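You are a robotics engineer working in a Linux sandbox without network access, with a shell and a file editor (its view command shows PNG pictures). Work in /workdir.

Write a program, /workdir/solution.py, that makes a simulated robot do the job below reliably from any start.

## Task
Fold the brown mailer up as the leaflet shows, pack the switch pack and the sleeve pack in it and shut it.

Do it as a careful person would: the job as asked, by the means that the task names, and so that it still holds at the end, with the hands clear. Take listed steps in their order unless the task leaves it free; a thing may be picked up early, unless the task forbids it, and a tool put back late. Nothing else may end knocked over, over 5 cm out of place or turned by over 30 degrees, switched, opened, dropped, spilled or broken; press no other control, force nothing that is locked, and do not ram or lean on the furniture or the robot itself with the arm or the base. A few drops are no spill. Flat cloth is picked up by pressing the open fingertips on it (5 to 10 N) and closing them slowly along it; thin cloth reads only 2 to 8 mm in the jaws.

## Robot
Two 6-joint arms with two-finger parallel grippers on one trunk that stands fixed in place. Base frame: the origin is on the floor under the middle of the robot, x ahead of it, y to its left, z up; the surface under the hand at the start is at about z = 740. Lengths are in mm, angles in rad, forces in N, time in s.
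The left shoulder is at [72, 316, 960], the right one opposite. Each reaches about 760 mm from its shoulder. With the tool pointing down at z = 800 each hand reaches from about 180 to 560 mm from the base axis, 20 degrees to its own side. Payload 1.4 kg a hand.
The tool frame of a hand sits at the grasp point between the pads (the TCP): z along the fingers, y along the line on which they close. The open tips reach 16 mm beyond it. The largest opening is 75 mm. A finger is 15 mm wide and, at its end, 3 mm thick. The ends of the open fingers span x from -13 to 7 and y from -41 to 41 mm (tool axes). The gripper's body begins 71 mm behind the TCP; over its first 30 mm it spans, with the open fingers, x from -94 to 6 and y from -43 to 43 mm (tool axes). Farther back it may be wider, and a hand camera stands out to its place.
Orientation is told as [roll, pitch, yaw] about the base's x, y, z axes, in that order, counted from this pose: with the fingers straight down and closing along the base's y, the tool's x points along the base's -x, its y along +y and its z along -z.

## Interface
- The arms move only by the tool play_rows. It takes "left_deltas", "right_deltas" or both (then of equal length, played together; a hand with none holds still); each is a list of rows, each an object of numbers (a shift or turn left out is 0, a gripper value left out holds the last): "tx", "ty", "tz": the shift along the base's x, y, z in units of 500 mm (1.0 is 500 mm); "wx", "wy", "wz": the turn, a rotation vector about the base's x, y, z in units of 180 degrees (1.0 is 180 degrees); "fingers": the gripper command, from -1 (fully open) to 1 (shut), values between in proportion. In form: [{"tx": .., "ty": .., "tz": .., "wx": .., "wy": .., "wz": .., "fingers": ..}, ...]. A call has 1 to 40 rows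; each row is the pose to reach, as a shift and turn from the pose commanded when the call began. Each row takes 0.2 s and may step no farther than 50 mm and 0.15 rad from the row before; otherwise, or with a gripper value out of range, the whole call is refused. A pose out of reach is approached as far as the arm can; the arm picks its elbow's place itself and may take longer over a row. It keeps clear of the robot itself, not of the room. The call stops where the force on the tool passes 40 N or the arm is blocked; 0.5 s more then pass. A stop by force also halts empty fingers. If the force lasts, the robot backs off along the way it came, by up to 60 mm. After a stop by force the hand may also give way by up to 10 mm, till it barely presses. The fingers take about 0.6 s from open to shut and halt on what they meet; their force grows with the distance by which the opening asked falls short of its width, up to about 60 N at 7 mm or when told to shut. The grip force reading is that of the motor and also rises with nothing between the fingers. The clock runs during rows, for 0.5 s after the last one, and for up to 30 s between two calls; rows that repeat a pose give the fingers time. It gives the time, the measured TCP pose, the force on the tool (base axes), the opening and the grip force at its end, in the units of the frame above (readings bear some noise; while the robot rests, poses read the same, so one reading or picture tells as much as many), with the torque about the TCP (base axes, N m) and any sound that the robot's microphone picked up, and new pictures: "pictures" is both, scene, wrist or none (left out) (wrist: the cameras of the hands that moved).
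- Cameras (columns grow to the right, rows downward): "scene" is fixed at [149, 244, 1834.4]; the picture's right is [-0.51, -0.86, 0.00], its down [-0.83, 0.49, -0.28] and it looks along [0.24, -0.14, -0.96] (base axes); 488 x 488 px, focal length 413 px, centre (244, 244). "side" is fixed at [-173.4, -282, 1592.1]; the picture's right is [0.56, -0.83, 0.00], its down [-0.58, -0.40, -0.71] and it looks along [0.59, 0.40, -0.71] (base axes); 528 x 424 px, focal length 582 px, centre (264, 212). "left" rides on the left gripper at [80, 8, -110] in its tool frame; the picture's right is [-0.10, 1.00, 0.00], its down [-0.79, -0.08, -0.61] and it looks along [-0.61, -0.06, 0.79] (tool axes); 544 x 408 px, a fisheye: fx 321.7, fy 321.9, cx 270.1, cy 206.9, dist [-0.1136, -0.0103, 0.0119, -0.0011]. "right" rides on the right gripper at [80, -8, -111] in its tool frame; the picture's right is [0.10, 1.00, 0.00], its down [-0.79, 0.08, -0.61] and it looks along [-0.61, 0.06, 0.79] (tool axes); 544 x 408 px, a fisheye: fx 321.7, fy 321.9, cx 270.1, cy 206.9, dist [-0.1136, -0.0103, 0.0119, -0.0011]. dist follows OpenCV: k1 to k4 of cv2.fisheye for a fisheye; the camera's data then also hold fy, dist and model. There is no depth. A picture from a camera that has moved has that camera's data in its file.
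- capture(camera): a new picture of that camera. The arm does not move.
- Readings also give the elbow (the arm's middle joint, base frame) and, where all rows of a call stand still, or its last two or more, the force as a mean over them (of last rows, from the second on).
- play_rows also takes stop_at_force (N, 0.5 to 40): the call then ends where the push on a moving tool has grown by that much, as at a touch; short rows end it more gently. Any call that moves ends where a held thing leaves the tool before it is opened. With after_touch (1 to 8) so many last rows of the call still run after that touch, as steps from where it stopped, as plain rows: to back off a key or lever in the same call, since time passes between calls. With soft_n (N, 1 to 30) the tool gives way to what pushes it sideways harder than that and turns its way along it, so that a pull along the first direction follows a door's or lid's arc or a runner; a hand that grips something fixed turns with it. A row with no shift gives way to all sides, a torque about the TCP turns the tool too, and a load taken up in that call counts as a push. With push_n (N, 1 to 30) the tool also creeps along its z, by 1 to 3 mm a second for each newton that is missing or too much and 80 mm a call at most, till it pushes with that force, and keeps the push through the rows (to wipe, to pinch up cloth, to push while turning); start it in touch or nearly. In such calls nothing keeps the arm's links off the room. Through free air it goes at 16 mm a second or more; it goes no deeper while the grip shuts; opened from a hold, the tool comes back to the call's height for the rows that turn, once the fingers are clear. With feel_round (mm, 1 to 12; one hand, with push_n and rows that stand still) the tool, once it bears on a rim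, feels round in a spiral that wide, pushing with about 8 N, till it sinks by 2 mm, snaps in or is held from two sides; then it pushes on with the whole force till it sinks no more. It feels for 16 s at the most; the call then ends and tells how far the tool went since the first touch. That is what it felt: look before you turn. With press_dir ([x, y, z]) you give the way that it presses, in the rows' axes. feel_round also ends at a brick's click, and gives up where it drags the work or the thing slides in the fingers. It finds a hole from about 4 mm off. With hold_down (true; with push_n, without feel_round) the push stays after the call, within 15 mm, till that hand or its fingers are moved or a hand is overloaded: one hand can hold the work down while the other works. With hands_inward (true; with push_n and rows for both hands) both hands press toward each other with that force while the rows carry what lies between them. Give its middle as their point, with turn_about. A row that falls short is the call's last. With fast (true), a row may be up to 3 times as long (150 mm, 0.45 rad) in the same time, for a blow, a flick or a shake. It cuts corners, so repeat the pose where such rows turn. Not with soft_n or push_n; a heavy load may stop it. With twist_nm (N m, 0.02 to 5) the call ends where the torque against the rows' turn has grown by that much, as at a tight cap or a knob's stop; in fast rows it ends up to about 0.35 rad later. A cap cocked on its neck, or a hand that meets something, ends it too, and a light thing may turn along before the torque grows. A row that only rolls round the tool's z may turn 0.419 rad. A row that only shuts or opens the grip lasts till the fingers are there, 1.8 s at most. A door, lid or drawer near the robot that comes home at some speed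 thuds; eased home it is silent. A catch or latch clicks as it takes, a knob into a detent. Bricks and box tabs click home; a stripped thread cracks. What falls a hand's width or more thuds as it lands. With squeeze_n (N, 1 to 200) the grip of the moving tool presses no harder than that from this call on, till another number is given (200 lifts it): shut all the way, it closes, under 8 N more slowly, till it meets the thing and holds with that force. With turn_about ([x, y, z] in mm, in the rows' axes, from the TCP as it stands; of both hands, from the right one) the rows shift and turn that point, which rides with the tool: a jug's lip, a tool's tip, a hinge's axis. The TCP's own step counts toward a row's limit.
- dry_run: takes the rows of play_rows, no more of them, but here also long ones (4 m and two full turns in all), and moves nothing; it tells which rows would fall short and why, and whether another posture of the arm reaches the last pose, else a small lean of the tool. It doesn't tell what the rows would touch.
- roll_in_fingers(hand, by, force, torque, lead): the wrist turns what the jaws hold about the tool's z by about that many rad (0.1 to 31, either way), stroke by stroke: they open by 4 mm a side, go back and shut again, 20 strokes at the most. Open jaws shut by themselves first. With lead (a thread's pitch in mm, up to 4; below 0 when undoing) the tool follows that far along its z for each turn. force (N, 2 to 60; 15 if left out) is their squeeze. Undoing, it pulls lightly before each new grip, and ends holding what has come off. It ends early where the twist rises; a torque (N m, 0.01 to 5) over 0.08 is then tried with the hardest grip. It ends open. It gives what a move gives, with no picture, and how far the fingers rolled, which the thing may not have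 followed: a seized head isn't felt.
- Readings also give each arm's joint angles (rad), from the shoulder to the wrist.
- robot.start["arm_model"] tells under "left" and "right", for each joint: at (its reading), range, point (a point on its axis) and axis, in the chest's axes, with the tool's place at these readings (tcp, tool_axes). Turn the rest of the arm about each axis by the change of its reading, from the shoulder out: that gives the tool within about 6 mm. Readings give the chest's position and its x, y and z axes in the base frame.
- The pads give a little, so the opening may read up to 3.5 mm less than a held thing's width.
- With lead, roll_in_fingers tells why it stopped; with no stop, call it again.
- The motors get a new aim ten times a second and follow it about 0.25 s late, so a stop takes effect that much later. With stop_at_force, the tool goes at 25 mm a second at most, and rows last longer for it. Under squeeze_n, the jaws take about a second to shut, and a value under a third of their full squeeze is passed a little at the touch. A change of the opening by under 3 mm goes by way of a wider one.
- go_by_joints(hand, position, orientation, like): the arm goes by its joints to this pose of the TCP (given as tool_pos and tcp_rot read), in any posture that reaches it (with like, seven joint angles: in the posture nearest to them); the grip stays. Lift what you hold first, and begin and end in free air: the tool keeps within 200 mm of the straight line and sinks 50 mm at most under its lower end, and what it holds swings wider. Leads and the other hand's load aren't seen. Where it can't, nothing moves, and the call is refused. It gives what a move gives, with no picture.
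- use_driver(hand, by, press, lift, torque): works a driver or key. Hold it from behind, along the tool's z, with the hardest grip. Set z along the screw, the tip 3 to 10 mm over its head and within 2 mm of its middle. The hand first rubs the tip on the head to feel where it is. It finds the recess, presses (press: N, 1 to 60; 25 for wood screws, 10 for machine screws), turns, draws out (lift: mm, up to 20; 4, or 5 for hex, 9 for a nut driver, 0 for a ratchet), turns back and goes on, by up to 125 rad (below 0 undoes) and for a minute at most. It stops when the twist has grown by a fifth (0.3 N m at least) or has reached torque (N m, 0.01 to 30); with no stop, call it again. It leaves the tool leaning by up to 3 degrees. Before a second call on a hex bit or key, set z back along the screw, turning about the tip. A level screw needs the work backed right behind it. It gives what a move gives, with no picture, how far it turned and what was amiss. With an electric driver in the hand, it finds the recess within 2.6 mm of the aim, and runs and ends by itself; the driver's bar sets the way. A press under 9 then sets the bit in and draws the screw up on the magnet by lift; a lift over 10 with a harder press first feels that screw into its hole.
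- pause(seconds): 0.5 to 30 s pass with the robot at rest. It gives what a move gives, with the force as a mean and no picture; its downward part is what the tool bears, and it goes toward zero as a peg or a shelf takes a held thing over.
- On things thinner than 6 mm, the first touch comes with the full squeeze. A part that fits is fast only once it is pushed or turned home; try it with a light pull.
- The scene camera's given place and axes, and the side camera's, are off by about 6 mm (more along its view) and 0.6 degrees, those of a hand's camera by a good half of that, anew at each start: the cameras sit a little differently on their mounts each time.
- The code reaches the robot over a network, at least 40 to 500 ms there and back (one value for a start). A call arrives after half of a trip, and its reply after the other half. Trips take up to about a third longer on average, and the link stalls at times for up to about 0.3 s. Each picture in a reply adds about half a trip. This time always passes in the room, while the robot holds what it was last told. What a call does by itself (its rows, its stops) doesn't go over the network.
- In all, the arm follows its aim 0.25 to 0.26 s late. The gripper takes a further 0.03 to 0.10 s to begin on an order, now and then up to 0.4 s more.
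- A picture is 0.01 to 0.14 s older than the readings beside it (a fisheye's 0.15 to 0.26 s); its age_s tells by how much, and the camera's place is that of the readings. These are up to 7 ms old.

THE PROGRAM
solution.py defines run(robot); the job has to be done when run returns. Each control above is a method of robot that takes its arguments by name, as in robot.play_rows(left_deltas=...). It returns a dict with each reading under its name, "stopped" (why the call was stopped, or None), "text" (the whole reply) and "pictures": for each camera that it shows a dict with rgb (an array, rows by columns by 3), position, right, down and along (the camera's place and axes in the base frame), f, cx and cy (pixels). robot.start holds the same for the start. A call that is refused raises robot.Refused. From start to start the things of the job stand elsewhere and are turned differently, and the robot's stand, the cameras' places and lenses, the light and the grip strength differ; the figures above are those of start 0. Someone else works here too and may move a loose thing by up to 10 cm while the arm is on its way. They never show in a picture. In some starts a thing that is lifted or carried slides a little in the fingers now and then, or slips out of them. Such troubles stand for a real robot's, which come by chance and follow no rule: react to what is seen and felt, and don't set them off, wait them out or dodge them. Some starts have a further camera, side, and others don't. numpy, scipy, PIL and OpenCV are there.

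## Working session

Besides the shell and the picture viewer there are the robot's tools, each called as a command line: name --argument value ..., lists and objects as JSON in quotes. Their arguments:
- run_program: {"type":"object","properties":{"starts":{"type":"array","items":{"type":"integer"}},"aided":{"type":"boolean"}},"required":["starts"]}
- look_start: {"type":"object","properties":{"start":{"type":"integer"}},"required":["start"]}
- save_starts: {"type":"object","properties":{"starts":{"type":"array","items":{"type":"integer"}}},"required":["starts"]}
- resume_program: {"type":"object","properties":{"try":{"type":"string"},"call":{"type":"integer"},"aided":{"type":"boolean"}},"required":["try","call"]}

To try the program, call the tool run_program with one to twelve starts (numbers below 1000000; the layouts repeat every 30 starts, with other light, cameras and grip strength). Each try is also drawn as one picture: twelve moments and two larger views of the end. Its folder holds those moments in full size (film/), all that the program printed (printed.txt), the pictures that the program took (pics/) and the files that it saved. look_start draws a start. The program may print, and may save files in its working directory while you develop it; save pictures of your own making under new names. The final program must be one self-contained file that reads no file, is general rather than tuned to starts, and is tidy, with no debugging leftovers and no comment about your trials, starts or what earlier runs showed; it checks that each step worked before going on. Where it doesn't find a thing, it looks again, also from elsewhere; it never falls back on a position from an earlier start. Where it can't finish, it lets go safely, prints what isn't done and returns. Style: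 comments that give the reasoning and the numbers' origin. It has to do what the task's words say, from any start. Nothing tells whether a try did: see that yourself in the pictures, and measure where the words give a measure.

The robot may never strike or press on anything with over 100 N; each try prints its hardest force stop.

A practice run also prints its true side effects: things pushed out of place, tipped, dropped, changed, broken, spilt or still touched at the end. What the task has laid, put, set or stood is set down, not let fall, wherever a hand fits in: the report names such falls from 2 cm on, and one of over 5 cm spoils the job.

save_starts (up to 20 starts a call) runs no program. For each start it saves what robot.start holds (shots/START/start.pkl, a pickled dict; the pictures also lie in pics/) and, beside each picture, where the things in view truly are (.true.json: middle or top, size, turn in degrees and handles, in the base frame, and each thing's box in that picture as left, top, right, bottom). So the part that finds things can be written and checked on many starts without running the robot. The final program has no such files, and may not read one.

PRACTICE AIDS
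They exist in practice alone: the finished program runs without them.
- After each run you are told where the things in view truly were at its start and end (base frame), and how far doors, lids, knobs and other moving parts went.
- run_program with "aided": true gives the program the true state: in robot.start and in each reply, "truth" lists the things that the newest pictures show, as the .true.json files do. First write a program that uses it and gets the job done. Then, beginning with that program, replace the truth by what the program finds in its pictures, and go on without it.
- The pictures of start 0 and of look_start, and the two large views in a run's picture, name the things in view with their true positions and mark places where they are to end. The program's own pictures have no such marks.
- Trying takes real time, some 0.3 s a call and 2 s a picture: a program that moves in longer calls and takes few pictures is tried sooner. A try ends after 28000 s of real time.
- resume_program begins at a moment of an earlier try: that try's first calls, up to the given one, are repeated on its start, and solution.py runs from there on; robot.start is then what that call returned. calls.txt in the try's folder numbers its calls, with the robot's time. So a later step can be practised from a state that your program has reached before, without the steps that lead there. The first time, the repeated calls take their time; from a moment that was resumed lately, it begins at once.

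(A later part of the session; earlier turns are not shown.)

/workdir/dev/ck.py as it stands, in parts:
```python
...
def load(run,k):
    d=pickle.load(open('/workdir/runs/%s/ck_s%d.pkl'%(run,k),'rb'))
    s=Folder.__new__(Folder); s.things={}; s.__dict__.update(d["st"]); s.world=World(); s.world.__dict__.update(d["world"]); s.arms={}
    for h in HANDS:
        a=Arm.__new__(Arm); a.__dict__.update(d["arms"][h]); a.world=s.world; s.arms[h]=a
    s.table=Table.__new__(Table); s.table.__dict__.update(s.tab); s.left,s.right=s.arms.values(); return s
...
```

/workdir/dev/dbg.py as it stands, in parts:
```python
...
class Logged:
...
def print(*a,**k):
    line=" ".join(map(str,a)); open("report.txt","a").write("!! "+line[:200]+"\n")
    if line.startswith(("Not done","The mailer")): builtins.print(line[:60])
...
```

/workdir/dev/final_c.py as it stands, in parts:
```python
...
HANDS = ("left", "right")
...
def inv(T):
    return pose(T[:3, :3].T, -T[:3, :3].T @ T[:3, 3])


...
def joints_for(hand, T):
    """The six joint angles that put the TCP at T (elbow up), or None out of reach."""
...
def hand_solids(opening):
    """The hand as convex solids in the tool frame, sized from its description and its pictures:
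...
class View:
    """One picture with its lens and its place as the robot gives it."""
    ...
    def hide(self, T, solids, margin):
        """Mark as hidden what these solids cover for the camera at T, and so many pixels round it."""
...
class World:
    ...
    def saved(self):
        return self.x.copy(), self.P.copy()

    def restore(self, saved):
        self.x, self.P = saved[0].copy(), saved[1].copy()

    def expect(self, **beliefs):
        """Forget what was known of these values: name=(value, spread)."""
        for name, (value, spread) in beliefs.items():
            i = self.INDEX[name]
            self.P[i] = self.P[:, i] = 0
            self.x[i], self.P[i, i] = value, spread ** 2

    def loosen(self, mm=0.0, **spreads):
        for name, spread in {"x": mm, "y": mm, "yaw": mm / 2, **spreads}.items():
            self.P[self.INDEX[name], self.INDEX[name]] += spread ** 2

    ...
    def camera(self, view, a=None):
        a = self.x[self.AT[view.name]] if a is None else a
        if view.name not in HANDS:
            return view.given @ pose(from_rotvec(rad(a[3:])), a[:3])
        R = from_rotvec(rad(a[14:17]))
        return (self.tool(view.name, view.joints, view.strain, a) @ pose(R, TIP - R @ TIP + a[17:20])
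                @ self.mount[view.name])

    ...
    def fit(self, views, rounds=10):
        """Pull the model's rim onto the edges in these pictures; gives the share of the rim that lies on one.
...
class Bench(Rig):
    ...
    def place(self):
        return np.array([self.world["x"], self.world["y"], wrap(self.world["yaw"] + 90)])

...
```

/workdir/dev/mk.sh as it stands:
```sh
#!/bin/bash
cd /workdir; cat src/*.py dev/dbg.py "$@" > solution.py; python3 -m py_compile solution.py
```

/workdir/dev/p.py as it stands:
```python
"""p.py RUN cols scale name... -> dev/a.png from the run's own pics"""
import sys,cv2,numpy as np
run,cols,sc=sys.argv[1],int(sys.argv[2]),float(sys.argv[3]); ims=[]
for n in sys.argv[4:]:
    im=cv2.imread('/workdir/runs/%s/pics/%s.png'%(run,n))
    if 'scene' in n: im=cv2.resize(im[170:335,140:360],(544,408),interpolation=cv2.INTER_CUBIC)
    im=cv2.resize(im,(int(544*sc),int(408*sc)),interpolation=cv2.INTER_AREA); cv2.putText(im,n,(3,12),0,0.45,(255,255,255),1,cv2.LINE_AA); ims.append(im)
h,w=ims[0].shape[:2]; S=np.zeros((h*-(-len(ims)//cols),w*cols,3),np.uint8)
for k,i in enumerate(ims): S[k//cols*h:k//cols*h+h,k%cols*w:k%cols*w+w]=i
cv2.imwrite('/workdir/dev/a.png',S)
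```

```bash
cd /workdir; cat src/c_world.py
```

```text
# ---- Pictures, and what is estimated from them

def mesh(xs, ys, z):
    return np.stack(np.meshgrid(xs, ys, [float(z)], indexing="ij"), -1)[:, :, 0]


class View:
    """One picture with its lens and its place as the robot gives it."""

    def __init__(self, name, pic):
        self.name = name
        self.rgb = np.ascontiguousarray(pic["rgb"]).astype(np.uint8)
        u, _, vt = np.linalg.svd(np.array([pic["right"], pic["down"], pic["along"]], float).T)
        self.T = self.given = pose(u @ vt, pic["position"])    # T gets the corrected place
        self.f = np.array([pic["f"], pic.get("fy", pic["f"])], float)
        self.c = np.array([pic["cx"], pic["cy"]], float)
        self.dist = np.array(pic["dist"], float) if pic.get("model") == "fisheye" else None
        self.soft = cv2.GaussianBlur(self.rgb.astype(np.float32), (0, 0), 0.7)
        self.hidden = np.ones(self.rgb.shape[:2], np.uint8)
        self.hidden[3:-3, 3:-3] = 0
        if self.dist is not None:       # a fisheye's picture is dark outside a circle
            rows, cols = np.indices(self.hidden.shape)
            self.hidden[np.hypot(cols - self.c[0], rows - self.c[1]) > 0.885 * self.f[0]] = 1
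        self.joints = self.strain = None

    def project(self, T, points):
        P = (np.asarray(points, float) - T[:3, 3]) @ T[:3, :3]
        if self.dist is None:
            return P[..., :2] / np.maximum(P[..., 2:], 1.0) * self.f + self.c
        r = np.maximum(np.hypot(P[..., 0], P[..., 1]), 1e-9)
        t = np.arctan2(r, P[..., 2])
        return P[..., :2] * (t * np.polyval([*self.dist[::-1], 1], t * t) / r)[..., None] * self.f + self.c

    def ground(self):
        """For each pixel, the x and y at which its ray comes down to the table's height; far off if it never does."""
        flat = (np.dstack(np.indices(self.hidden.shape)[::-1]) - self.c) / self.f
        r = np.linalg.norm(flat, axis=2, keepdims=True) + 1e-9
        if self.dist is not None:
            t = np.linspace(0, 1.3, 60)
            flat *= np.tan(np.interp(r, t * np.polyval([*self.dist[::-1], 1], t * t), t)) / r
        rays = np.dstack([flat, np.ones_like(r)]) @ self.T[:3, :3].T
        return self.T[:2, 3] + rays[..., :2] * (TABLE - self.T[2, 3]) / np.minimum(rays[..., 2:], -1e-3)

    def sample(self, pixels):
        """The colours at these pixels, and which of them the robot doesn't hide."""
        g = pixels.astype(np.float32)
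        return (cv2.remap(self.soft, g[..., 0], g[..., 1], cv2.INTER_LINEAR),
                cv2.remap(self.hidden, g[..., 0], g[..., 1], cv2.INTER_NEAREST, borderValue=1) == 0)

    def plan(self, xs, ys, z):
        """The level plane at height z as a picture with rows along x, and where it is in sight."""
        return self.sample(self.project(self.T, mesh(xs, ys, z)))

    def covered(self, *outlines):
        mask = np.zeros_like(self.hidden)
        for outline in outlines:
            cv2.fillPoly(mask, [(8 * self.project(self.T, outline)).astype(np.int32)], 1, shift=3)
        return mask > 0

    def hide(self, T, solids, margin):
        """Mark as hidden what these solids cover for the camera at T, and so many pixels round it."""
        mask = np.zeros_like(self.hidden)
        for solid in solids:
            ahead = solid[(solid - T[:3, 3]) @ T[:3, 2] > 5]
            if len(ahead) > 2:
                cv2.fillConvexPoly(mask, cv2.convexHull(self.project(T, ahead).astype(np.int32)), 1)
        self.hidden |= cv2.dilate(mask, np.ones((2 * margin + 1,) * 2, np.uint8))


def finger_tips(view, mount, opening):
    """The pixels of the two open fingertips in their own hand's picture, or None."""
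    tips = []
    along, across = np.arange(-45, 30, 0.25), np.arange(-30, 30, 0.25)
    for s in (1, -1):
        p = np.array([5, s * (opening / 2 + 1), 16.0])
        a, b = view.project(mount, [p, p - 10 * Z])
        d = unit(a - b)
        n = np.array([-d[1], d[0]])
        im = view.sample(a + along[:, None, None] * d + across[None, :, None] * n)[0].mean(2)
        # The finger is the dark blob that comes in at the top of this strip, and ends in a point.
        level = (np.percentile(im[:60], 20) + np.median(im[120:])) / 2
        for _ in range(2):
            blobs = ndimage.label(im < level)[0]
            root = blobs[20][blobs[20] > 0]
            if not len(root):
                return None
            finger = blobs == np.bincount(root).argmax()
            end = np.flatnonzero(finger.any(1)).max()
            if not 50 < end < 280 or finger[end - 16].sum() > 50:
                return None
            middle = np.nonzero(finger[end - 16:])[1].mean()
            level = (im[end - 30, int(middle)] + im[end + 14, int(middle)]) / 2
        tips.append(a + along[end] * d + (across[0] + middle * 0.25) * n)
    return np.array(tips)


def first_hits(F, eye, points):
    """For the rays from eye through points: where (1 is at the point) they meet each panel, else infinity."""
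    R, o = F[:, :3, :3], F[:, :3, 3]
    e = np.einsum("pi,pij->pj", eye - o, R)
    d = (points - eye) @ R
    t = -e[:, 2:] / np.where(abs(d[..., 2]) < 1e-6, 1e-6, d[..., 2])
    inside = panel_at(e[:, None, :2] + t[..., None] * d[..., :2]) == np.arange(len(F))[:, None]
    return np.where(inside & (t > 0), t, np.inf)


class World:
    """All that is estimated from pictures, as one Gaussian with the mean x and the covariance P."""
    # The spreads before any picture follow the errors that the robot's description names. An arm has six joint
    # offsets, the turn and shift of its base, its backlash and flex, and the turn and shift of its camera.
    ARM = np.r_[1.0, 1.2, 1.2, 2.2, 2.2, 2.8, [0.9] * 3, [5.0] * 3, 0.07, 0.4, [0.3] * 3, [0.25] * 3]
    FIXED = np.r_[6.0, 6.0, 12.0, [0.6] * 3]        # the shift and turn of a fixed camera
    AT = {"left": slice(0, 20), "right": slice(20, 40), "scene": slice(40, 46), "side": slice(46, 52)}
    BOX = ["x", "y", "z", "roll", "pitch", "yaw"] + NAMES[1:]
    INDEX = {name: 52 + i for i, name in enumerate(BOX)}

    def __init__(self):
        spread = np.r_[self.ARM, self.ARM, self.FIXED, self.FIXED, 15, 15, 0.1, 0.03, 0.03, 4, [0.1] * 16]
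        self.x, self.P = np.zeros(len(spread)), np.diag(spread ** 2)
        self["z"] = TABLE + HALF
        self.mount = {}     # each hand camera's pose in its tool frame

    def __getitem__(self, name):
        return self.x[self.INDEX[name]]

    def __setitem__(self, name, value):
        self.x[self.INDEX[name]] = value

    def spread(self, name):
        return np.sqrt(self.P[self.INDEX[name], self.INDEX[name]])

    def saved(self):
        return self.x.copy(), self.P.copy()

    def restore(self, saved):
        self.x, self.P = saved[0].copy(), saved[1].copy()

    def expect(self, **beliefs):
        """Forget what was known of these values: name=(value, spread)."""
        for name, (value, spread) in beliefs.items():
            i = self.INDEX[name]
            self.P[i] = self.P[:, i] = 0
            self.x[i], self.P[i, i] = value, spread ** 2

    def loosen(self, mm=0.0, **spreads):
        for name, spread in {"x": mm, "y": mm, "yaw": mm / 2, **spreads}.items():
            self.P[self.INDEX[name], self.INDEX[name]] += spread ** 2

    def floor(self):
        b = self.x[52:58]
        return pose(turn(Z, b[5]) @ from_rotvec(rad([b[3], b[4], 0])), b[:3])

    def ground(self):
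        """The mailer's axes, level, with the origin on the table under the middle of its floor."""
        return pose(turn(Z, self["yaw"]), (self["x"], self["y"], TABLE))

    def panels(self, **angles):
        return frames(self.floor(), {**dict(zip(NAMES[1:], self.x[58:])), **angles})

    def _base(self, hand, a):
        foot, R = np.array([60, 300 * SIGN[hand], 920.0]), from_rotvec(rad(a[6:9]))
        return pose(R, foot - R @ foot + a[9:12])

    @staticmethod
    def _joint_error(hand, a, q, strain):
        """True less read angles: an offset, 0.12 degrees of backlash, and flex of 0.04 or 0.1 degrees for each N m."""
        torque = weight_torques(hand, chain(hand, q)) + STIFF * strain
        return rad(a[:6] - (0.12 + a[12]) * np.clip(torque / (STIFF * DRAG), -1, 1)
                   - (1 + a[13]) * torque * (0.04, 0.04, 0.04, 0.1, 0.1, 0.1))

    def tool(self, hand, q, strain, a=None):
        """Where the TCP truly is when the joints read q and trail their command by strain."""
        a = self.x[self.AT[hand]] if a is None else a
        return self._base(hand, a) @ chain(hand, q + self._joint_error(hand, a, q, strain))[-1]

    def true_joints(self, hand, T):
        return joints_for(hand, inv(self._base(hand, self.x[self.AT[hand]])) @ T)

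    def reading_for(self, hand, q, strain):
        return q - self._joint_error(hand, self.x[self.AT[hand]], q, strain)

    def camera(self, view, a=None):
        a = self.x[self.AT[view.name]] if a is None else a
        if view.name not in HANDS:
            return view.given @ pose(from_rotvec(rad(a[3:])), a[:3])
        R = from_rotvec(rad(a[14:17]))
        return (self.tool(view.name, view.joints, view.strain, a) @ pose(R, TIP - R @ TIP + a[17:20])
                @ self.mount[view.name])

    def _camera_slopes(self, view):
        """Shift and turn (own axes) of the camera for each unit of its parameters and of this picture's jitter."""
        a, back = self.x[self.AT[view.name]], inv(self.camera(view))
        moved = [back @ self.camera(view, a + 0.01 * e) for e in np.eye(len(a))]
        slopes = np.array([[*D[:3, 3], D[2, 1], D[0, 2], D[1, 0]] for D in moved]).T * 100
        if view.name not in HANDS:
            return slopes, np.diag([0.05] * 3 + [2e-4] * 3)
        loose = 1 + 0.5 * abs(view.strain * STIFF).max()
        return slopes, np.diag([0.35] * 3 + [rad(0.09)] * 3) * loose

    def rim_in(self, view):
        """The rim points that this view shows with no card behind them: their panels, places, pixels,
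        outward normals in the picture, and the pixels along those for each mm that they move."""
        panel, crease, T = RIM_PANEL, RIM_NEXT != 255, view.T
        F = np.array(list(self.panels().values()))
        R, eye = F[panel, :3, :3], T[:3, 3]
        p = np.einsum("nij,nj->ni", R, RIM_AT) + F[panel, :3, 3]
        t, face = np.einsum("nij,nj->ni", R, RIM_ALONG), R[:, :, 2]
        k = np.cross(t, p - eye)
        far, across = np.linalg.norm(p - eye, axis=1), np.linalg.norm(k, axis=1)
        k *= (np.sign((k * np.cross(t, face)).sum(1)) / np.maximum(across, 1e-6))[:, None]
        # The outline is drawn by the card's near or far face, or by the round back of a crease.
        p = p + HALF * np.where(crease[:, None], k, np.sign((k * face).sum(1))[:, None] * face)
        beside = p + k * (2.5 * far / view.f[0])[:, None]
        keep = (across > 0.25 * far) & np.isinf(first_hits(F, eye, beside).min(0))
        uv = view.project(T, p)
        keep &= view.sample(uv[None])[1][0] & ((p - eye) @ T[:3, 2] > 20)
        p, uv = p[keep], uv[keep]
        grad = np.stack([view.project(T, p + 0.01 * e) - uv for e in np.eye(3)], 2) * 100
        along = np.einsum("nij,nj->ni", grad, t[keep])
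        normal = np.c_[along[:, 1], -along[:, 0]] / np.linalg.norm(along, axis=1)[:, None]
        normal *= np.sign(np.einsum("ni,nij,nj->n", normal, grad, k[keep]))[:, None]
        return panel[keep], p, uv, normal, np.einsum("ni,nij->nj", normal, grad)

    def shadow(self, view, names, **angles):
        """The pixels that these panels cover."""
        F = self.panels(**angles)
        return view.covered(*(apply(F[name], OUTLINES[name]) for name in names))

    def scan(self, views, names, angles, table):
        """For each row of angles of these creases: the area (mm2) of brown that the panels beyond the first
        crease account for, less the area that they should cover and that isn't brown."""
        moving, scores = [n for n in NAMES if _carries(names[0], n)], np.zeros(len(angles))
        for view in views:
            red = np.log((view.soft[..., 0] + 8) / (view.soft[..., 1] + 8))
            rest, seen = self.shadow(view, set(NAMES) - set(moving)), view.hidden == 0
            if (rest & seen).sum() > 100:
                # Card is redder than grey by about 0.3, and less red than the orange tray by about 0.6.
                red -= np.median(red[rest & seen])
                card = np.clip(np.minimum(red + 0.15, 0.35 - red) / 0.07, -1, 1) * (seen & ~rest)
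                # Wood in the room is as brown, so brown counts only in front of the table.
                card[(card > 0) & ~table.under(view.ground())] = 0
                middle = apply(self.panels()[names[-1]], OUTLINES[names[-1]].mean(0))
                pixel = np.linalg.norm(middle - view.T[:3, 3]) / view.f[0]
                scores += [card[self.shadow(view, moving, **dict(zip(names, a)))].sum() * pixel ** 2 for a in angles]
        return scores

    def _box_slopes(self, panel, p, g):
        """The pixels that these rim points move for each unit of the mailer's place and creases."""
        F = self.panels()
        M = F["floor"]
        moment = np.cross(p - M[:3, 3], g) * rad(1)
        J = np.zeros((len(p), 22))
        J[:, :3], J[:, 3:6] = g, moment @ np.c_[M[:3, :2], Z]
        for j, name in enumerate(NAMES[1:]):
            _, at, axis, _ = PANELS[name]
            on = CARRIES[j + 1, panel]
            J[on, 6 + j] = np.cross(p[on] - apply(F[name], (*at, 0)), g[on]) @ (F[name][:3, :3] @ axis) * rad(1)
        return J

    def fit(self, views, rounds=10):
        """Pull the model's rim onto the edges in these pictures; gives the share of the rim that lies on one.
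        It is an iterated Kalman update. Edges are sought as far as the estimate is unsure, and odd ones weigh less."""
        n, x0 = len(self.x), self.x.copy()
        size = n + 6 * len(views)
        C = np.eye(size)
        C[:n, :n] = self.P
        prior, d, wide = np.linalg.inv(C), np.zeros(size), C
        slopes = [self._camera_slopes(v) for v in views]
        for _ in range(rounds):
            parts = []
            for j, (view, (slope, jitter)) in enumerate(zip(views, slopes)):
                own = slice(n + 6 * j, n + 6 * j + 6)
                e = jitter @ d[own]
                T = view.T = self.camera(view) @ pose(from_rotvec(e[3:]), e[:3])
                panel, p, uv, normal, g = self.rim_in(view)
                if not len(p):
                    continue
                Jc = -np.c_[g @ T[:3, :3], np.cross(p - T[:3, 3], g) @ T[:3, :3]]
                J = np.zeros((len(p), size))
                J[:, self.AT[view.name]], J[:, own] = Jc @ slope, Jc @ jitter
                J[:, 52:n] = self._box_slopes(panel, p, g)
                width = np.clip(2.5 * np.sqrt(((J @ wide) * J).sum(1)), 3, 45)
                parts.append((J, width, *find_edges(view, uv, normal, width)))
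            if not parts:
                self.x = x0
                return 0.0
            J, width, r, found = map(np.concatenate, zip(*parts))
            step = np.zeros(size)
            for k in range(5):
                scale = np.maximum(0.8, width / (2 + 2 * k))
                w = found / (1 + ((r - J @ step) / scale) ** 2) ** (1 + (k > 1)) / (1.5 * scale) ** 2
                H = prior + J.T @ (J * w[:, None])
                step = np.linalg.solve(H, J.T @ (w * r) - prior @ d)
            d += step
            self.x = x0 + d[:n]
            C = np.linalg.inv(H)
            wide = 0.35 * wide + 0.65 * C
        self.P = (C[:n, :n] + C[:n, :n].T) / 2
        return (found & (abs(r - J @ step) < 1.5)).mean()


def _carries(upper, name):
    """Whether the panel `name` moves with the crease `upper`."""
    return name is not None and (name == upper or _carries(upper, PANELS[name][0]))


CARRIES = np.array([[_carries(a, b) for b in NAMES] for a in NAMES])
FAINT = 0.05    # an edge's least contrast over two pixels, as a share of the brightness: above the cameras' grain


def find_edges(view, uv, normal, width):
    """How far along each normal (pixels) the brown ends, and whether it does. Shadows hardly show in that measure."""
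    reach = int(np.ceil(width.max())) + 2
    steps = np.arange(-reach, reach + 1.0)
    colour, seen = view.sample(uv[:, None] + steps[None, :, None] * normal[:, None])
    brown, level = colour[..., 0] - colour[..., 1], colour.mean(2).mean(1, keepdims=True) + 20
    strength, steps = (brown[:, :-2] - brown[:, 2:]) / level * seen[:, 1:-1], steps[1:-1]
    near = np.clip(1 - 0.5 * (steps / width[:, None]) ** 2, 0, 1) * (abs(steps) <= width[:, None])
    peak = (strength[:, 1:-1] >= strength[:, :-2]) & (strength[:, 1:-1] >= strength[:, 2:])
    score = (strength * near)[:, 1:-1] * peak
    j, rows = score.argmax(1) + 1, np.arange(len(uv))
    a, b, c = strength[rows, j - 1], strength[rows, j], strength[rows, j + 1]
    return steps[j] + np.clip(0.5 * (a - c) / np.minimum(a - 2 * b + c, -1e-6), -1, 1), score.max(1) > FAINT
```

```bash
cd /workdir; cat src/e_bench.py; cat dev/ck.py dev/ov.py
```

```text
def bench_at(x, y, heading):
    return pose(turn(Z, heading), (x, y, TABLE))


def poses_of(arm, stops):
    stops = [stop if isinstance(stop, dict) else {"to": stop} for stop in stops]
    return [(arm, stop["to"], stop.get("force", np.zeros(3))) for stop in stops if "to" in stop]


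class Bench(Rig):
    """Seeing, holding and shifting the mailer. Most poses are given in the bench frame, which goes with the
    mailer: its origin is on the table under the middle of the floor, x points to the lid and y to the left.
    A place of the mailer is that frame's x, y and heading."""
    table = None
    measured = 0    # how many arms are calibrated
    unsure = ()     # the creases that the move under way may leave at any angle
    latched = ""    # the sides, L and R, whose tabs are home

    def bench(self):
        return bench_at(*self.place())

    def place(self):
        return np.array([self.world["x"], self.world["y"], wrap(self.world["yaw"] + 90)])

    def put(self, point, R, at=TIP):
        return self.bench() @ hand_at(point, R, at)

    def along(self, *vector):
        return self.bench()[:3, :3] @ np.array(vector, float)

    # Seeing

    def track(self):
        """Look from above whether the mailer has been shifted, and follow it if so."""
        w, view = self.world, self.view("scene")
        score, x, y, yaw = find_mailer(view, w, 140, w["yaw"] + np.arange(-48, 49, 3))
        elsewhere = np.hypot(x - w["x"], y - w["y"]) > 7 or abs(yaw - w["yaw"]) > 2
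        shifted_ = elsewhere and score > find_mailer(view, w, 4, [w["yaw"]])[0] + 0.05
        if shifted_:
            w.expect(x=(x, 6), y=(y, 6), yaw=(yaw, 3))
        if w.spread("yaw") > 2.5:
            w.fit([view])
        return shifted_

    def see(self, moved=1.0, doubt=(), cameras=HANDS, **beliefs):
        """Bring the mailer's place and creases up to date. It may have moved by so many mm; the beliefs say
        what the last move should have left, and the creases in doubt may be at any angle."""
        w = self.world
        held_fast = [part + tag for tag in self.latched for part in ("fear", "bear", "outer", "top", "inner")]
        w.loosen(moved, **{name: 2.5 for name, F in w.panels().items() if name != "floor" and name not in held_fast
                           and w.spread(name) < 5 and apply(F, OUTLINES[name])[:, 2].max() > TABLE + 10})
        w.expect(**beliefs)
        # A shift seen from above may also be a flap that stands otherwise than believed, so both places are tried.
        priors = [w.saved()]
        if moved > 5 or w.spread("yaw") > 3.5:
            self.track()
            priors.append(w.saved())
        views, results = [self.view(name) for name in cameras], []
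        for prior in priors:
            w.restore(prior)
            results.append((self.explain(views, doubt), w.saved(), prior))
        share, fitted, prior = max(results, key=lambda result: result[0])
        w.restore(fitted if share > 0.35 else prior)
        if share <= 0.35:
            raise Trouble("the mailer does not look as it should")
        return share

    def explain(self, views, doubt):
        """Fit the model to these pictures, trying all shapes of the flaps in doubt."""
        w, before = self.world, self.world.saved()
        share = w.fit(views)
        for name in doubt:
            names, angles = SHAPES.get(name, ([name], np.arange(-24, 125, 4.0)[:, None]))
            angles = np.r_[[[w[n] for n in names]], angles]
            scores = w.scan(views, names, angles, self.table)
            # Each degree from the belief has to be paid for with 3 mm2; an ear that stands out gives 600 and more.
            scores[1:] -= 60 + 3 * abs(angles[1:] - angles[0]).max(1)
            if scores.argmax():
                w.restore(before)
                w.expect(**{n: (angle, 8) for n, angle in zip(names, angles[scores.argmax()])})
                before = w.saved()
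                share = w.fit(views)
        return share

    def watch(self, *arms, opening=75, level=False):
        """Free hands go to where their cameras look into the mailer from their side, or level across its top."""
        x, y, height, yaw, lean = (-15, 150, 32, 88, 40) if level else (-25, 180, 170, 75, 26)
        for arm in arms:
            self.release(arm)
            *middle, heading = self.place()
            self.travel(arm, bench_at(*middle, np.clip(heading, -12, 12))
                        @ hand_at((x, arm.sign * y, height), aim(-arm.sign * yaw, lean)), opening)

    def rest(self, *arms):
        for arm in arms:
            self.release(arm)
            self.travel(arm, hand_at((290, arm.sign * 410, 920), aim(arm.sign * 15, 15)), 75)

    # Taking hold and letting go

    def approach(self, arm, task, target, opening, back=(0, 0, -50)):
        """Bring the hand to `back` (tool axes) short of target(). Unless the other hand holds the mailer,
        someone may shift it meanwhile, and then the hand follows it."""
        self.release(arm)
        for _ in range(3):
            self.travel(arm, target() @ pose(None, back), opening)
            if self.other(arm).task or not self.track():
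                break
            self.see(3)
        arm.task, arm.way_out = task, (opening, back)

    def release(self, *arms):
        """Take the force off, open the jaws and draw back the way the hand came."""
        for arm in arms:
            if arm.task:
                (opening, back), arm.task = arm.way_out, None
                ways = [arm.goal @ pose(None, back), shifted(arm.goal, 40 * Z), arm.goal]
                self.move(arm, {}, dict(open=opening, rows=1 + 2 * (abs(opening - arm.opening) > 3)),
                          max(ways, key=lambda T: min(arm.room(T), -0.03)), speed=70, squeeze_n=200)

    def pinch(self, arm, least=0.6):
        """Shut the jaws on card. One thickness reads 1 to 3 mm, since the pads give."""
        self.move(arm, dict(open=0, rows=5))
        if not least < arm.opening < least + 6:
            raise Trouble(f"the {arm.hand} hand's jaws read {arm.opening} mm on the {arm.task}")

    def press_pose(self, point, R, opening):
        return self.put(point, R, low_corner(R, opening))

    def flap_pose(self, arm):
        return max((self.press_pose((0, arm.sign * 163, 3), aim(-arm.sign * yaw, 35), 75) for yaw in (90, 70, 50, 30)),
                   key=lambda T: min(arm.room(T), 0.3))

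    def hold_flap(self, arm):
        """Pin the blank by the flat side flap, with both fingertips so that it can't turn."""
        if arm.task != "side flap":
            self.approach(arm, "side flap", lambda: self.flap_pose(arm), 75, (0, 0, -32))
            self.move(arm, self.flap_pose(arm), dict(force=-18 * Z), speed=40)

    def front_pose(self, arm, angle=None):
        w = self.world
        fold = w.panels(front=w["front"] if angle is None else angle)["front"] @ inv(w.panels(front=90)["front"])
        return fold @ self.put((-56.5, arm.sign * 38, 30), aim(-arm.sign * 90, 42))

    def hold_front(self, arm, angle):
        """Pinch the front wall from above, set it to this angle and press it down."""
        if arm.task != "front wall":
            self.approach(arm, "front wall", lambda: self.front_pose(arm), 30, (0, 0, -60))
            self.move(arm, self.front_pose(arm), speed=50)
            self.pinch(arm)
        self.move(arm, dict(to=self.front_pose(arm, angle), force=-9 * Z, rows=4))
        self.world.expect(front=(angle, 4))

    def side_pose(self, arm):
        return self.put((-18, arm.sign * 90, 30), aim(0, 37))

    def side_hold(self, arm):
        return [(arm, self.side_pose(arm), -10 * Z)]

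    def hold_side(self, arm, force=8):
        """Pinch the finished side wall (10 mm thick) from above and press it down."""
        if arm.task != "side wall":
            self.approach(arm, "side wall", lambda: self.side_pose(arm), 32, (-26, 0, -51))
            self.move(arm, self.side_pose(arm), speed=60)
            self.pinch(arm, 6)
        self.move(arm, dict(force=-force * Z))

    # Shifting the mailer

    def crowding(self, card):
        """A function of the bench frame: what these points of the mailer would lack of 12 mm from other things."""
        card = apply(inv(self.bench()), card[::2])
        tree = cKDTree(np.concatenate([[(0, 0, 0)], *(p for name, p in self.things.items() if name != "leaflet")]))

        def lack(G):
            points = apply(G, card)
            gaps = self.table.leaflet_gap(points), tree.query(points, distance_upper_bound=12)[0].min()
            return sum(max(0, 12 - gap) for gap in gaps) + max(0, self.table.edge + 75 - G[0, 3])
        return lack

    def bring(self, wish, poses, shapes=(), by=None):
        """The wrists turn little, so each step wants the mailer in a place of its own. Find the place nearest to
        the wish where these hand poses have room, and the mailer too, also in the shapes that it will take;
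        then shift it there: with one hand on a finished side wall, else by dragging."""
        B, things = self.bench(), np.concatenate([[(0, 0, 0)], *self.things.values()])
        crowding = self.crowding(np.concatenate([self.card(), *shapes]))

        def lack(place, most=np.inf):
            G = bench_at(*place)
            total = 6 * crowding(G)
            for arm, T, force in poses:
                if total < most:
                    T = G @ inv(B) @ T
                    room, free = arm.room(T), arm.clearance(T, {30}, things, 0)
                    if room > -1 and force.any():
                        free = min(free, mount_gap(chain(arm.hand, arm.command(T, force))))
                    total += 600 * max(0, 0.06 - room) + 4 * max(0, 10 - free)
            return total
        steps = np.array(list(itertools.product(range(-100, 41, 10), range(-60, 61, 15), range(-12, 13, 3))))
        distances, least, goal = np.linalg.norm(steps * (0.4, 0.5, 2), axis=1), np.inf, None
        for k in distances.argsort():
            if distances[k] >= least:
                break
            cost = distances[k] + lack(wish + steps[k], least - distances[k])
            if cost < least:
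                least, goal = cost, wish + steps[k]
        for k in range(16):
            off = goal - self.place()
            if np.hypot(*off[:2]) < 22 and abs(wrap(off[2])) < 5 and lack(self.place()) <= lack(goal) + 20 + 10 * k:
                return
            self.slide(by, goal) if by else self.drag(goal)
        raise Trouble("the mailer can't be brought to where the hands reach it")

    def slide(self, arm, goal):
        """Shift the box by its side wall, with the other hand out of the way of the lid."""
        other = self.other(arm)
        if other.task or abs(wrap(goal[2] - self.place()[2])) > 15:
            self.rest(other)
        self.hold_side(arm, 1)
        B = self.bench()
        self.move(arm, *[dict(to=between(B, bench_at(*goal), s) @ inv(B) @ arm.goal, force=-Z)
                         for s in np.linspace(0, 1, 7)[1:]], dict(force=-8 * Z))
        self.world.expect(x=(goal[0], 6), y=(goal[1], 6), yaw=(goal[2] - 90, 3))
        self.see(cameras=("scene", arm.hand))

    def next_place(self, goal):
        """Where one stroke is to take the blank: up to 25 degrees and 45 mm on, clear of the other things."""
        now, crowding = self.place(), self.crowding(self.card())

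        def middle(place):      # of the whole blank, which turns in the least room about this point
            return apply(bench_at(*place), 44 * X)[:2]
        ahead, turning, options = middle(goal) - middle(now), wrap(goal[2] - now[2]), []
        for share, dx, dy in itertools.product((1, 0.5, 0), (0, -8, -20, -40, -70), (0, -20, 20, -50, 50)):
            step = ahead / max(1, np.linalg.norm(ahead) / 45) + (dx, dy)
            step /= max(1, np.linalg.norm(step) / 45)
            part = share * np.clip(turning, -25, 25)
            place = np.r_[middle(now) + step - middle((0, 0, now[2] + part)), now[2] + part]
            options.append((np.linalg.norm(ahead - step) / 2 + 3 * abs(turning - part)
                            + 3 * sum(crowding(bench_at(*p)) for p in (place, (now + place) / 2)), tuple(place)))
        return min(options)[1]

    def strokes(self, arm, place):
        """Where this hand can press on flat card, best first, and how far it then goes to take the blank to that place.
        Card grips the table as well as it grips the finger, so it follows by only 0.6 of the stroke."""
        g, F, D, card = arm.sign, self.world.panels(), bench_at(*place) @ inv(self.bench()), self.card()
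        raised = card[card[:, 2] > TABLE + 10]
        standing, later = (np.concatenate([[(0, 0, 0)], p, *self.things.values()]) for p in (raised, apply(D, raised)))
        spots = [apply(F[NAMES[panel_at(np.array([s * u, v]))]], (s * u, v, HALF)) for s in (1, -1)
                 for u, v in ((178, 0), (125, 0), (25, 240), (90, 185), (90, -85), (40, 0))]
        for p in sorted(spots, key=lambda p: -g * (p + apply(D, p))[1]):
            way = (apply(D, p) - p) / 0.6
            start = p + Z - way * min(0.2, 20 / (np.linalg.norm(way) + 1))
            bearing = deg(np.arctan2(p[1] - 300 * g, p[0] - 60))
            if p[2] < TABLE + 7 and min(start[0], start[0] + way[0]) > self.table.edge + 20:
                for R in (aim(-g * 60, 20, g * 10), aim(bearing, 30), aim(bearing, 50), aim(-g * 80, 5, g * 10)):
                    T = hand_at(start, R)
                    if all(arm.room(P) > 0.08 and arm.clearance(P, {0}, near, 0) > 8
                           for P, near in ((T, standing), (shifted(T, 22 * Z), standing), (shifted(T, way), later),
                                           (shifted(T, way) @ pose(None, -60 * Z), later))):
                        yield T, way

    def pair_of_strokes(self, place):
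        """The best strokes of the two hands with which the arms stay 5 cm apart."""
        L, R = self.left, self.right

        def apart(left, right):
            a, b = (crust([*apply(T, hand_solids(0)), *arm_solids(chain(arm.hand, arm.posture(T)))])
                    for arm, T in ((L, left), (R, right)))
            return left[1, 3] > right[1, 3] and cKDTree(a).query(b, distance_upper_bound=50)[0].min() > 50
        pairs = itertools.product(*(enumerate(self.strokes(arm, place)) for arm in (L, R)))
        for (_, a), (_, b) in sorted(pairs, key=lambda pair: pair[0][0] + pair[1][0]):
            if apart(a[0], b[0]) and apart(shifted(*a), shifted(*b)):
                return {L: a, R: b}
        raise Trouble("the hands reach no flat part of the blank")

    def drag(self, goal):
        """One stroke with a shut fingertip of each hand."""
        arms = self.left, self.right
        self.release(*arms)
        place = self.next_place(goal)
        strokes = self.pair_of_strokes(place)
        for arm in sorted(arms, key=lambda arm: -np.linalg.norm(self.other(arm).tip() - strokes[arm][0][:3, 3])):
            self.travel(arm, shifted(strokes[arm][0], 22 * Z), 0)
        if self.track():
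            return
        plans = {}
        for arm, (T, way) in strokes.items():
            force = 3.3 * way / (np.linalg.norm(way) + 1) - 5 * Z     # friction is about 0.7
            plans[arm] = arm.line(dict(to=T, speed=35), dict(force=-5 * Z), dict(force=force),
                                  dict(to=shifted(T, way), force=force, rows=10), dict(force=force, rows=2),
                                  dict(force=-3 * Z, rows=2), dict(to=shifted(T, way) @ pose(None, -60 * Z), speed=150))
            arm.task, arm.way_out = "blank", (0, (0, 0, -40))
        self.play(plans)
        self.left.task = self.right.task = None
        self.see(x=(place[0], 12), y=(place[1], 12), yaw=(place[2] - 90, 5))
from q import *
import pickle
def load(run,k):
    d=pickle.load(open('/workdir/runs/%s/ck_s%d.pkl'%(run,k),'rb'))
    s=Folder.__new__(Folder); s.things={}; s.__dict__.update(d["st"]); s.world=World(); s.world.__dict__.update(d["world"]); s.arms={}
    for h in HANDS:
        a=Arm.__new__(Arm); a.__dict__.update(d["arms"][h]); a.world=s.world; s.arms[h]=a
    s.table=Table.__new__(Table); s.table.__dict__.update(s.tab); s.left,s.right=s.arms.values(); return s
def gap(T,op,pts):
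    E=hand_planes(op); p=apply(inv(T),pts); d=(E[...,:3]@p.T+E[...,3:]).max(1).min(1); return "%s%d=%.0f"%(PART[d.argmin()],d.argmin()%5,d.min())
from ck import *
def overviews():
    seen=set()
    for f in sorted(glob.glob('/workdir/runs/0[7-9]*/ck_s3.pkl')+glob.glob('/workdir/runs/1*/ck_s3.pkl'))[::-1]:
        k=int(f.split('start')[1].split('/')[0].split('_')[0])
        if k in seen: continue
        seen.add(k); d=pickle.load(open(f,'rb'))
        if not d['overview']: continue
        v=View.__new__(View); v.__dict__.update(d['overview'][0]); w=World(); w.__dict__.update(d['world']); yield k,v,w
```

```bash
cd /workdir/dev; cat q.py; cat ../runs/104_start166/pics/302_right.json; echo; python3 - <<'E'
from ck import *
import json
s=load('105_start166',12); w=s.world
def pic(run,n):
    j=json.load(open('/workdir/runs/%s/pics/%s.json'%(run,n))); j['rgb']=cv2.imread('/workdir/runs/%s/pics/%s.png'%(run,n))[...,::-1]
    name=n.split('_')[1]; v=View(name,j)
    if name in HANDS:
        v.joints=joints_for(name,v.given@inv(s.given_mount[name])); v.strain=np.zeros(6); v.T=w.camera(v); v.hide(w.mount[name],hand_solids(75)[:11],5)
    else: v.T=w.camera(v)
    return v
base=w.saved()
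for n in ['257_right','273_right','280_right','284_right','286_right','289_right','291_right','295_right','302_right']:
    out=[]
    for b in (70,78,88):
        w.restore(base); w.expect(x=(424,6),y=(-6,6),yaw=(-90,3),back=(b,4),front=(85,6),bearR=(86,5),topR=(10,12)); w.loosen(lid=2.5)
        sh=w.fit([pic('104_start166',n)]); out.append('%.2f back %.0f bear %.0f lid %.0f (%.0f,%.0f,%.0f)'%(sh,w['back'],w['bearR'],w['lid'],*s.place()))
    print(n,' | '.join(out))
E
```

```text
"""offline queries: from q import *"""
import glob,os; os.environ["OPENBLAS_NUM_THREADS"]="1"
for _f in sorted(glob.glob('/workdir/src/*.py')): exec(open(_f).read())
from scipy.spatial import ConvexHull
np.set_printoptions(precision=2,suppress=True,linewidth=200)
B=pose(None,(415,0,TABLE))
def setB(x,y=0,yaw=0): B[:]=pose(turn(Z,yaw),(x,y,TABLE))
def P(x,y,h,yaw=0,lean=0,spin=0,at=TIP): return B@grip_pose(np.array([x,y,h],float),yaw,lean,spin,np.array(at,float))
_g=np.stack(np.meshgrid(np.arange(-224,224,2.),np.arange(-118,284,2.)),-1).reshape(-1,2); _l=panel_at(_g)
def card(**ang):
    for k in list(ang):
        if k+"L" in NAMES: ang.setdefault(k+"L",ang[k]); ang.setdefault(k+"R",ang[k])
    return frames(B@pose(turn(Z,-90),(0,0,HALF)),ang)
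def sdist(solids,pts):
    return np.array([(pts@(e:=ConvexHull(s).equations)[:,:3].T+e[:,3]).max(1).min() for s in solids])
PART=["f+"]*5+["f-"]*5+["body","wrist","stalk","cam","upper","fore","w1","w2"]
def solids(hand,T,op):
    q=joints_for(hand,T); return list(apply(T,hand_solids(op)))+([] if q is None else arm_solids(chain(hand,q)))
def rm(hand,T):
    q=joints_for(hand,T)
    return -9 if q is None else round(float(min((q-LIMITS[:,0]).min(),(LIMITS[:,1]-q).min())),2)
def _pts(S): return np.concatenate([(s[:,None,None]*t[:,None]+s[None,:,None]*(1-t[:,None])).reshape(-1,3) for s in S for t in [np.linspace(0,.5,6)]])
def clr(hand,T,op=0,lim=15,**ang):
    S=solids(hand,T,op); F=card(**ang); out=["room %s"%rm(hand,T)]
    for i,n in enumerate(NAMES):
        d=sdist(S,apply(F[n],np.c_[_g[_l==i],np.zeros((_l==i).sum())]))-HALF
        if d.min()<lim: out.append("%s:%s%d=%.0f"%(n,PART[d.argmin()],d.argmin()%5,d.min()))
    z=np.array([s[:,2].min()-TABLE for s in S]); z[[0,5]]=99
    if z.min()<lim: out.append("table:%s=%.0f"%(PART[z.argmin()],z.min()))
    p=_pts(S[:14]+S[16:]); d=np.maximum(p[:,0]-160,np.maximum(830-p[:,2],p[:,2]-900)).min()
    if d<40: out.append("slab=%.0f"%d)
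    return " ".join(out)
def hh(TL,opL,TR,opR):
    a,b=solids("left",TL,opL),solids("right",TR,opR); d,e=sdist(a,_pts(b)),sdist(b,_pts(a))
    return "%s/%s %.0f"%(PART[d.argmin()],PART[e.argmin()],min(d.min(),e.min()))
def draw(hands,out='/workdir/dev/a.png',sc=1.0,**ang):
    ims=[]; F=card(**ang)
    for A,o in (([[0,-1,0],[-1,0,0]],(250,200)),([[0,-1,0],[0,0,-1]],(250,330)),([[1,0,0],[0,0,-1]],(220,330))):
        im=np.full((int(360*sc),int(500*sc),3),255,np.uint8); pr=lambda p:((apply(inv(B),p)@np.array(A).T+o)*sc).astype(np.int32)
        for n in NAMES: cv2.polylines(im,[pr(apply(F[n],[(*p,0) for p in PANELS[n][3]]))],True,(30,90,160),1,cv2.LINE_AA)
        for h,T,op in hands:
            for s in solids(h,T,op): cv2.polylines(im,[cv2.convexHull(pr(s))],True,(200,60,0) if h=="left" else (0,140,0),1,cv2.LINE_AA)
        ims.append(im)
    cv2.imwrite(out,np.hstack(ims))
# fast clearance: card points against the hand's solids in the tool frame
_g5=np.stack(np.meshgrid(np.arange(-224,224,6.),np.arange(-118,284,6.)),-1).reshape(-1,2); _l5=panel_at(_g5)
PT={n:np.r_[np.c_[_g5[_l5==i],np.zeros((_l5==i).sum())],RIM_AT[RIM_PANEL==i]] for i,n in enumerate(NAMES)}
import functools
@functools.lru_cache(None)
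def _planes(op):
    out=[]
    for s in hand_solids(op):
        e=np.unique(ConvexHull(s).equations.round(4),axis=0); out.append(np.r_[e,np.repeat(e[:1],10-len(e),0)])
    return np.array(out)
_ARM=[(2,(-40,280),(-40,40),(20,100)),(3,(-32,105),(-33,33),(-32,94)),(4,(-32,70),(-32,32),(-32,40))]
def fast(hand,T,op,F,skip=()):
    """room(rad), card clearance, table clearance, slab clearance"""
    q=joints_for(hand,T)
    if q is None: return -9,-99,-99,-99,""
    room=min((q-LIMITS[:,0]).min(),(LIMITS[:,1]-q).min()); E=_planes(op); Ti=inv(T); best=(99,""); links=chain(hand,q)
    for n in NAMES:
        W=apply(F[n],PT[n]); p=apply(Ti,W)
        k=(abs(p[:,1])<80)&(p[:,2]<40)&(abs(p[:,0])<135)
        if k.any():
            d=(np.einsum("spj,nj->spn",E[:,:,:3],p[k])+E[:,:,3:]).max(1).min(1)-HALF
            if n in skip: d[[0,1,5,6]]=99
            best=min(best,(d.min(),n+":"+PART[d.argmin()]+str(d.argmin()%5)))
        if W[:,2].max()>TABLE+70:
            for j,*b in _ARM:
                b=np.array(b); p=apply(inv(links[j]),W); best=min(best,(np.maximum(b[:,0]-p,p-b[:,1]).max(1).min(),n+":arm%d"%j))
    S=np.array(list(apply(T,hand_solids(op)))+arm_solids(links)[2:])
    z=S[:,:,2].min(1)-TABLE; z[[0,5]]=99
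    p=_pts(S[10:]); sl=np.maximum(p[:,0]-160,np.maximum(830-p[:,2],p[:,2]-900)).min()
    return room,best[0],z.min(),sl,best[1]
def tw(wall,a,e,phi,flip=1,u=100,r=26,out=0,off=0,side="L",**ang):
    g=1 if wall=="back" else -1; ear=("bear" if g>0 else "fear")+side; sg=1 if side=="L" else -1
    F=card(**{**ang,wall:a,ear:e})
    z=np.array([sg*np.cos(rad(phi)),-g*np.sin(rad(phi)),0]); O=np.c_[np.cross(Z,z),Z,z]
    if O[1,0]*g*flip>0: O=O*[-1,-1,1]
    return pose(None,F[wall][:3,:3]@(-out*z+off*Z))@F[ear]@pose(O,np.array([-sg*u,g*(56.5+r),0])-O@TIP),F,(ear,wall)
_W=World()
def mkarm(hand):
    a=Arm.__new__(Arm); a.hand=hand; a.world=_W; return a
def other(hand,T,op): return np.unique((crust(solids(hand,T,op))/8).round(),axis=0)*8
def best(hand,samples,op,grid,oth=None,n=3,at=TIP):
    """samples: (world point, frames, skip)"""
    out=[]; A=mkarm(hand)
    for g in grid:
        w=(99,"")
        for k,(p,F,skip) in enumerate(samples):
            T=pose(None,p)@pose(B[:3,:3])@grip_pose(np.zeros(3),*g,at=np.array(at,float))
            if rm(hand,T)<0.15: w=(-99,"room"); break
            r=fast(hand,T,op,F,skip); w=min(w,(r[1],r[4]+"@%d"%k),(r[2],"table"),(r[3]-10,"slab"),(r[0]*100-10,"room"))
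            if oth is not None: w=min(w,(A.clearance(T,[op],oth)-15,"arm@%d"%k))
            if w[0]<-10: break
        out.append((round(w[0]),g,w[1]))
    return sorted(out,reverse=True)[:n]
import itertools
def grid(*a): return list(itertools.product(*a))
def grip_pose(point,yaw=0.,lean=0.,spin=0.,at=TIP): return hand_at(point,aim(yaw,lean,spin),at)
{"position": [371.4, -315.3, 985.5], "right": [-0.9797, 0.2004, 0.004], "down": [0.0865, 0.4049, 0.9102], "along": [0.1808, 0.8921, -0.4141], "f": 321.7, "cx": 270.1, "cy": 206.9, "fy": 321.9, "dist": [-0.1136, -0.0103, 0.0119, -0.0011], "model": "fisheye", "age_s": 0.184}
257_right 0.22 back 68 bear 86 lid -1 (417,-3,-6) | 0.22 back 78 bear 86 lid -1 (416,-3,-5) | 0.49 back 88 bear 86 lid -3 (403,0,0)
273_right 0.83 back 83 bear 86 lid 1 (420,-5,0) | 0.83 back 83 bear 86 lid 0 (420,-5,0) | 0.84 back 84 bear 86 lid -1 (421,-5,0)
280_right 0.93 back 83 bear 86 lid 0 (420,-5,0) | 0.93 back 83 bear 86 lid -0 (420,-5,0) | 0.94 back 84 bear 86 lid -1 (421,-5,0)
284_right 0.83 back 81 bear 86 lid 2 (419,-5,1) | 0.83 back 82 bear 86 lid 1 (419,-6,1) | 0.83 back 83 bear 86 lid -1 (419,-6,1)
286_right 0.73 back 70 bear 86 lid -1 (420,-6,0) | 0.90 back 84 bear 86 lid -0 (420,-6,0) | 0.91 back 85 bear 86 lid -1 (420,-6,0)
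289_right 0.88 back 84 bear 86 lid -0 (421,-6,0) | 0.88 back 84 bear 86 lid -1 (421,-6,0) | 0.88 back 85 bear 86 lid -1 (421,-6,0)
291_right 0.73 back 70 bear 86 lid -1 (420,-5,0) | 0.90 back 84 bear 86 lid 0 (420,-5,0) | 0.91 back 85 bear 86 lid -1 (420,-5,0)
295_right 0.59 back 73 bear 88 lid -0 (421,-4,0) | 0.88 back 85 bear 86 lid -1 (421,-4,0) | 0.89 back 85 bear 86 lid -1 (421,-4,0)
302_right 0.53 back 70 bear 86 lid -1 (419,-2,1) | 0.86 back 85 bear 86 lid 2 (419,-3,1) | 0.84 back 86 bear 86 lid 0 (419,-4,1)
```

```bash
cd /workdir; python3 dev/p.py 104_start166 3 1 284_right 286_right 289_right 291_right 295_right 302_right 332_left 338_right 366_left
```

```text
(no output)
```

View /workdir/dev/a.png

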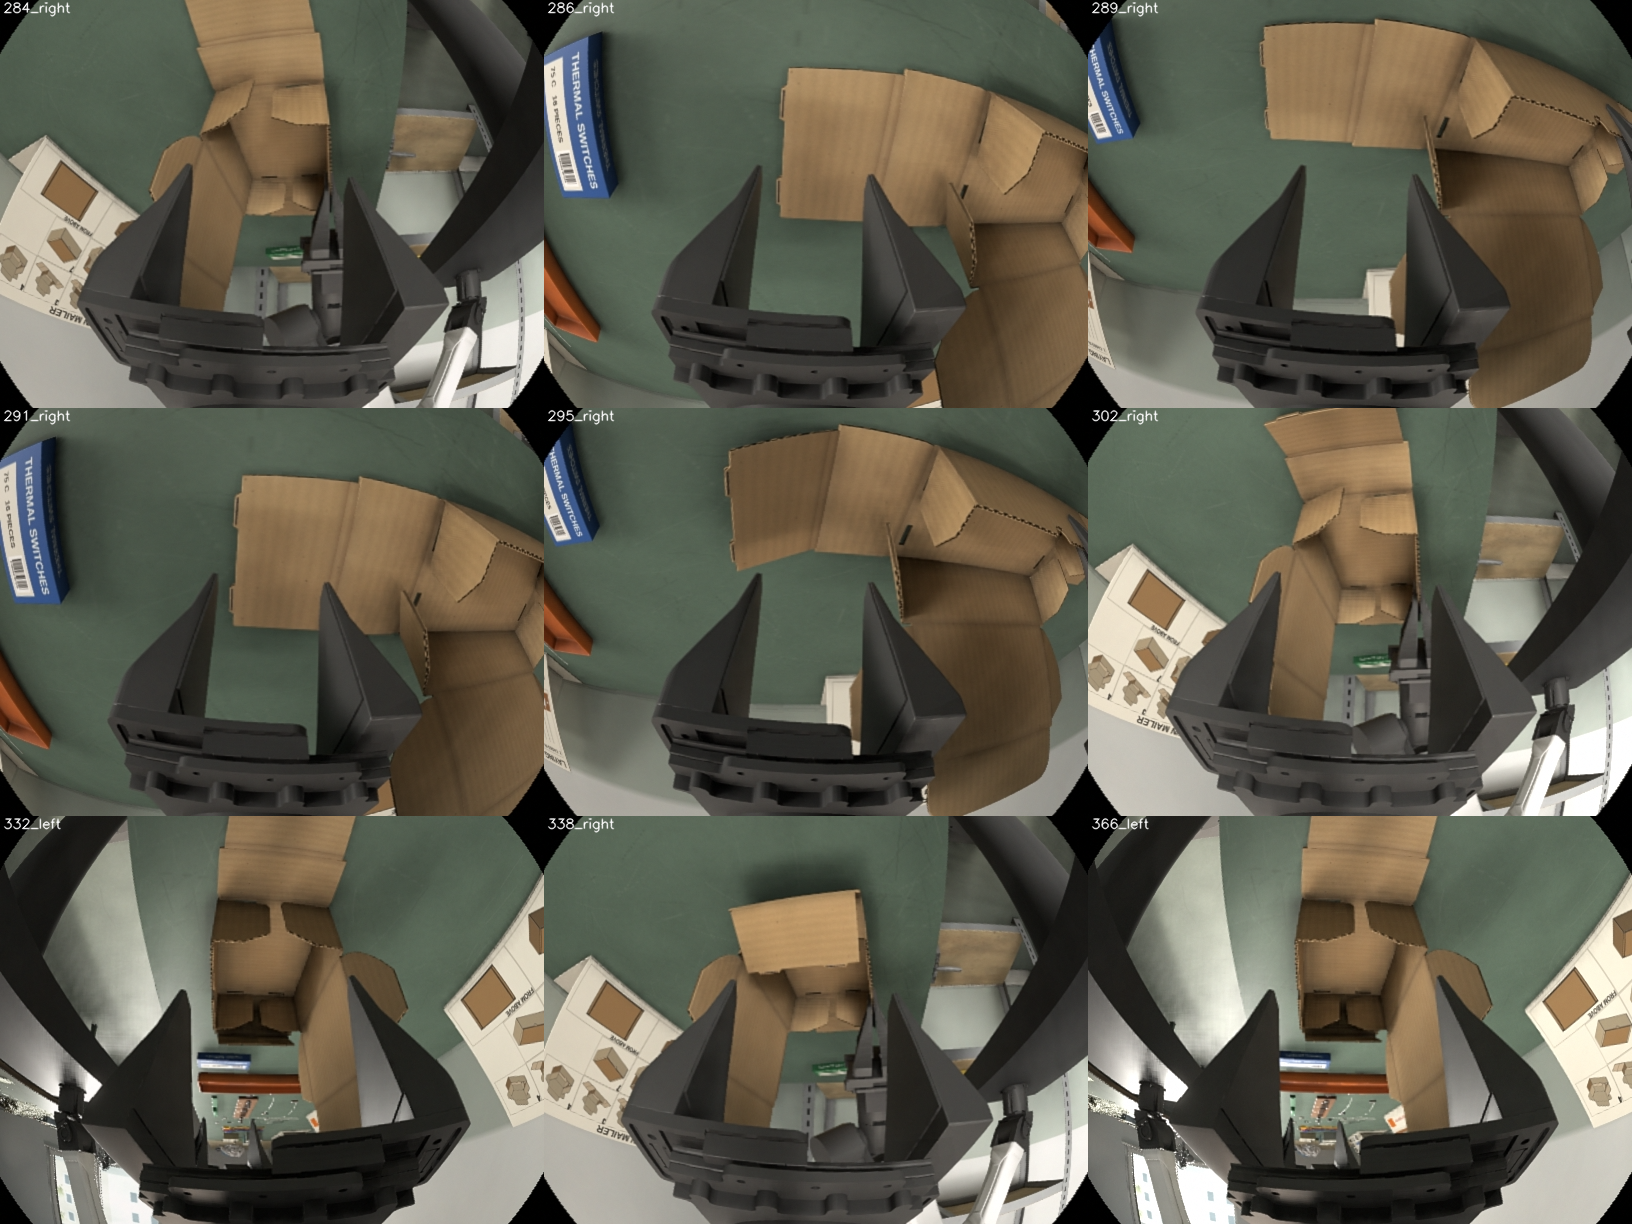

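```bash
cd /workdir; cat > dev/x2.py <<'E'
def run(robot):
    robot=Logged(robot); r=robot.start
    def show(tag,r):
        for c in ("scene","right"): robot.capture(camera=c)
        builtins.print(tag,r["right_tool_pos"],r["right_tcp_rot"],r["right_ft_force"],r["right_opening"],{k:robot.truth.get(k) for k in ("M","back","bearR","bearL","lid","outerR","outerL","front")})
    show("held",r)
    r=robot.play_rows(right_deltas=[dict(tz=2/500),dict(tz=2/500,fingers=0.2),dict(tz=2/500),dict(tz=2/500)]); show("open",r)
    r=robot.play_rows(right_deltas=[dict(tz=10*k/500,tx=-10*k/500) for k in (1,2,3)]); show("away",r)
    r=robot.pause(seconds=10); show("later",r)
E
bash dev/mk.sh dev/x2.py; grep -h "see:right_back" runs/10[03]*/report.txt runs/09[5-9]*/report.txt | grep -o "back=[0-9/]*" | sort | uniq -c | sort -k1nr | head -20;  grep -h "see:right_back" runs/10[03]*/report.txt runs/09[5-9]*/report.txt | wc -l
```

```text
     20 back=88
     14 back=87
      1 back=84/88
      1 back=86
      1 back=89
37
```

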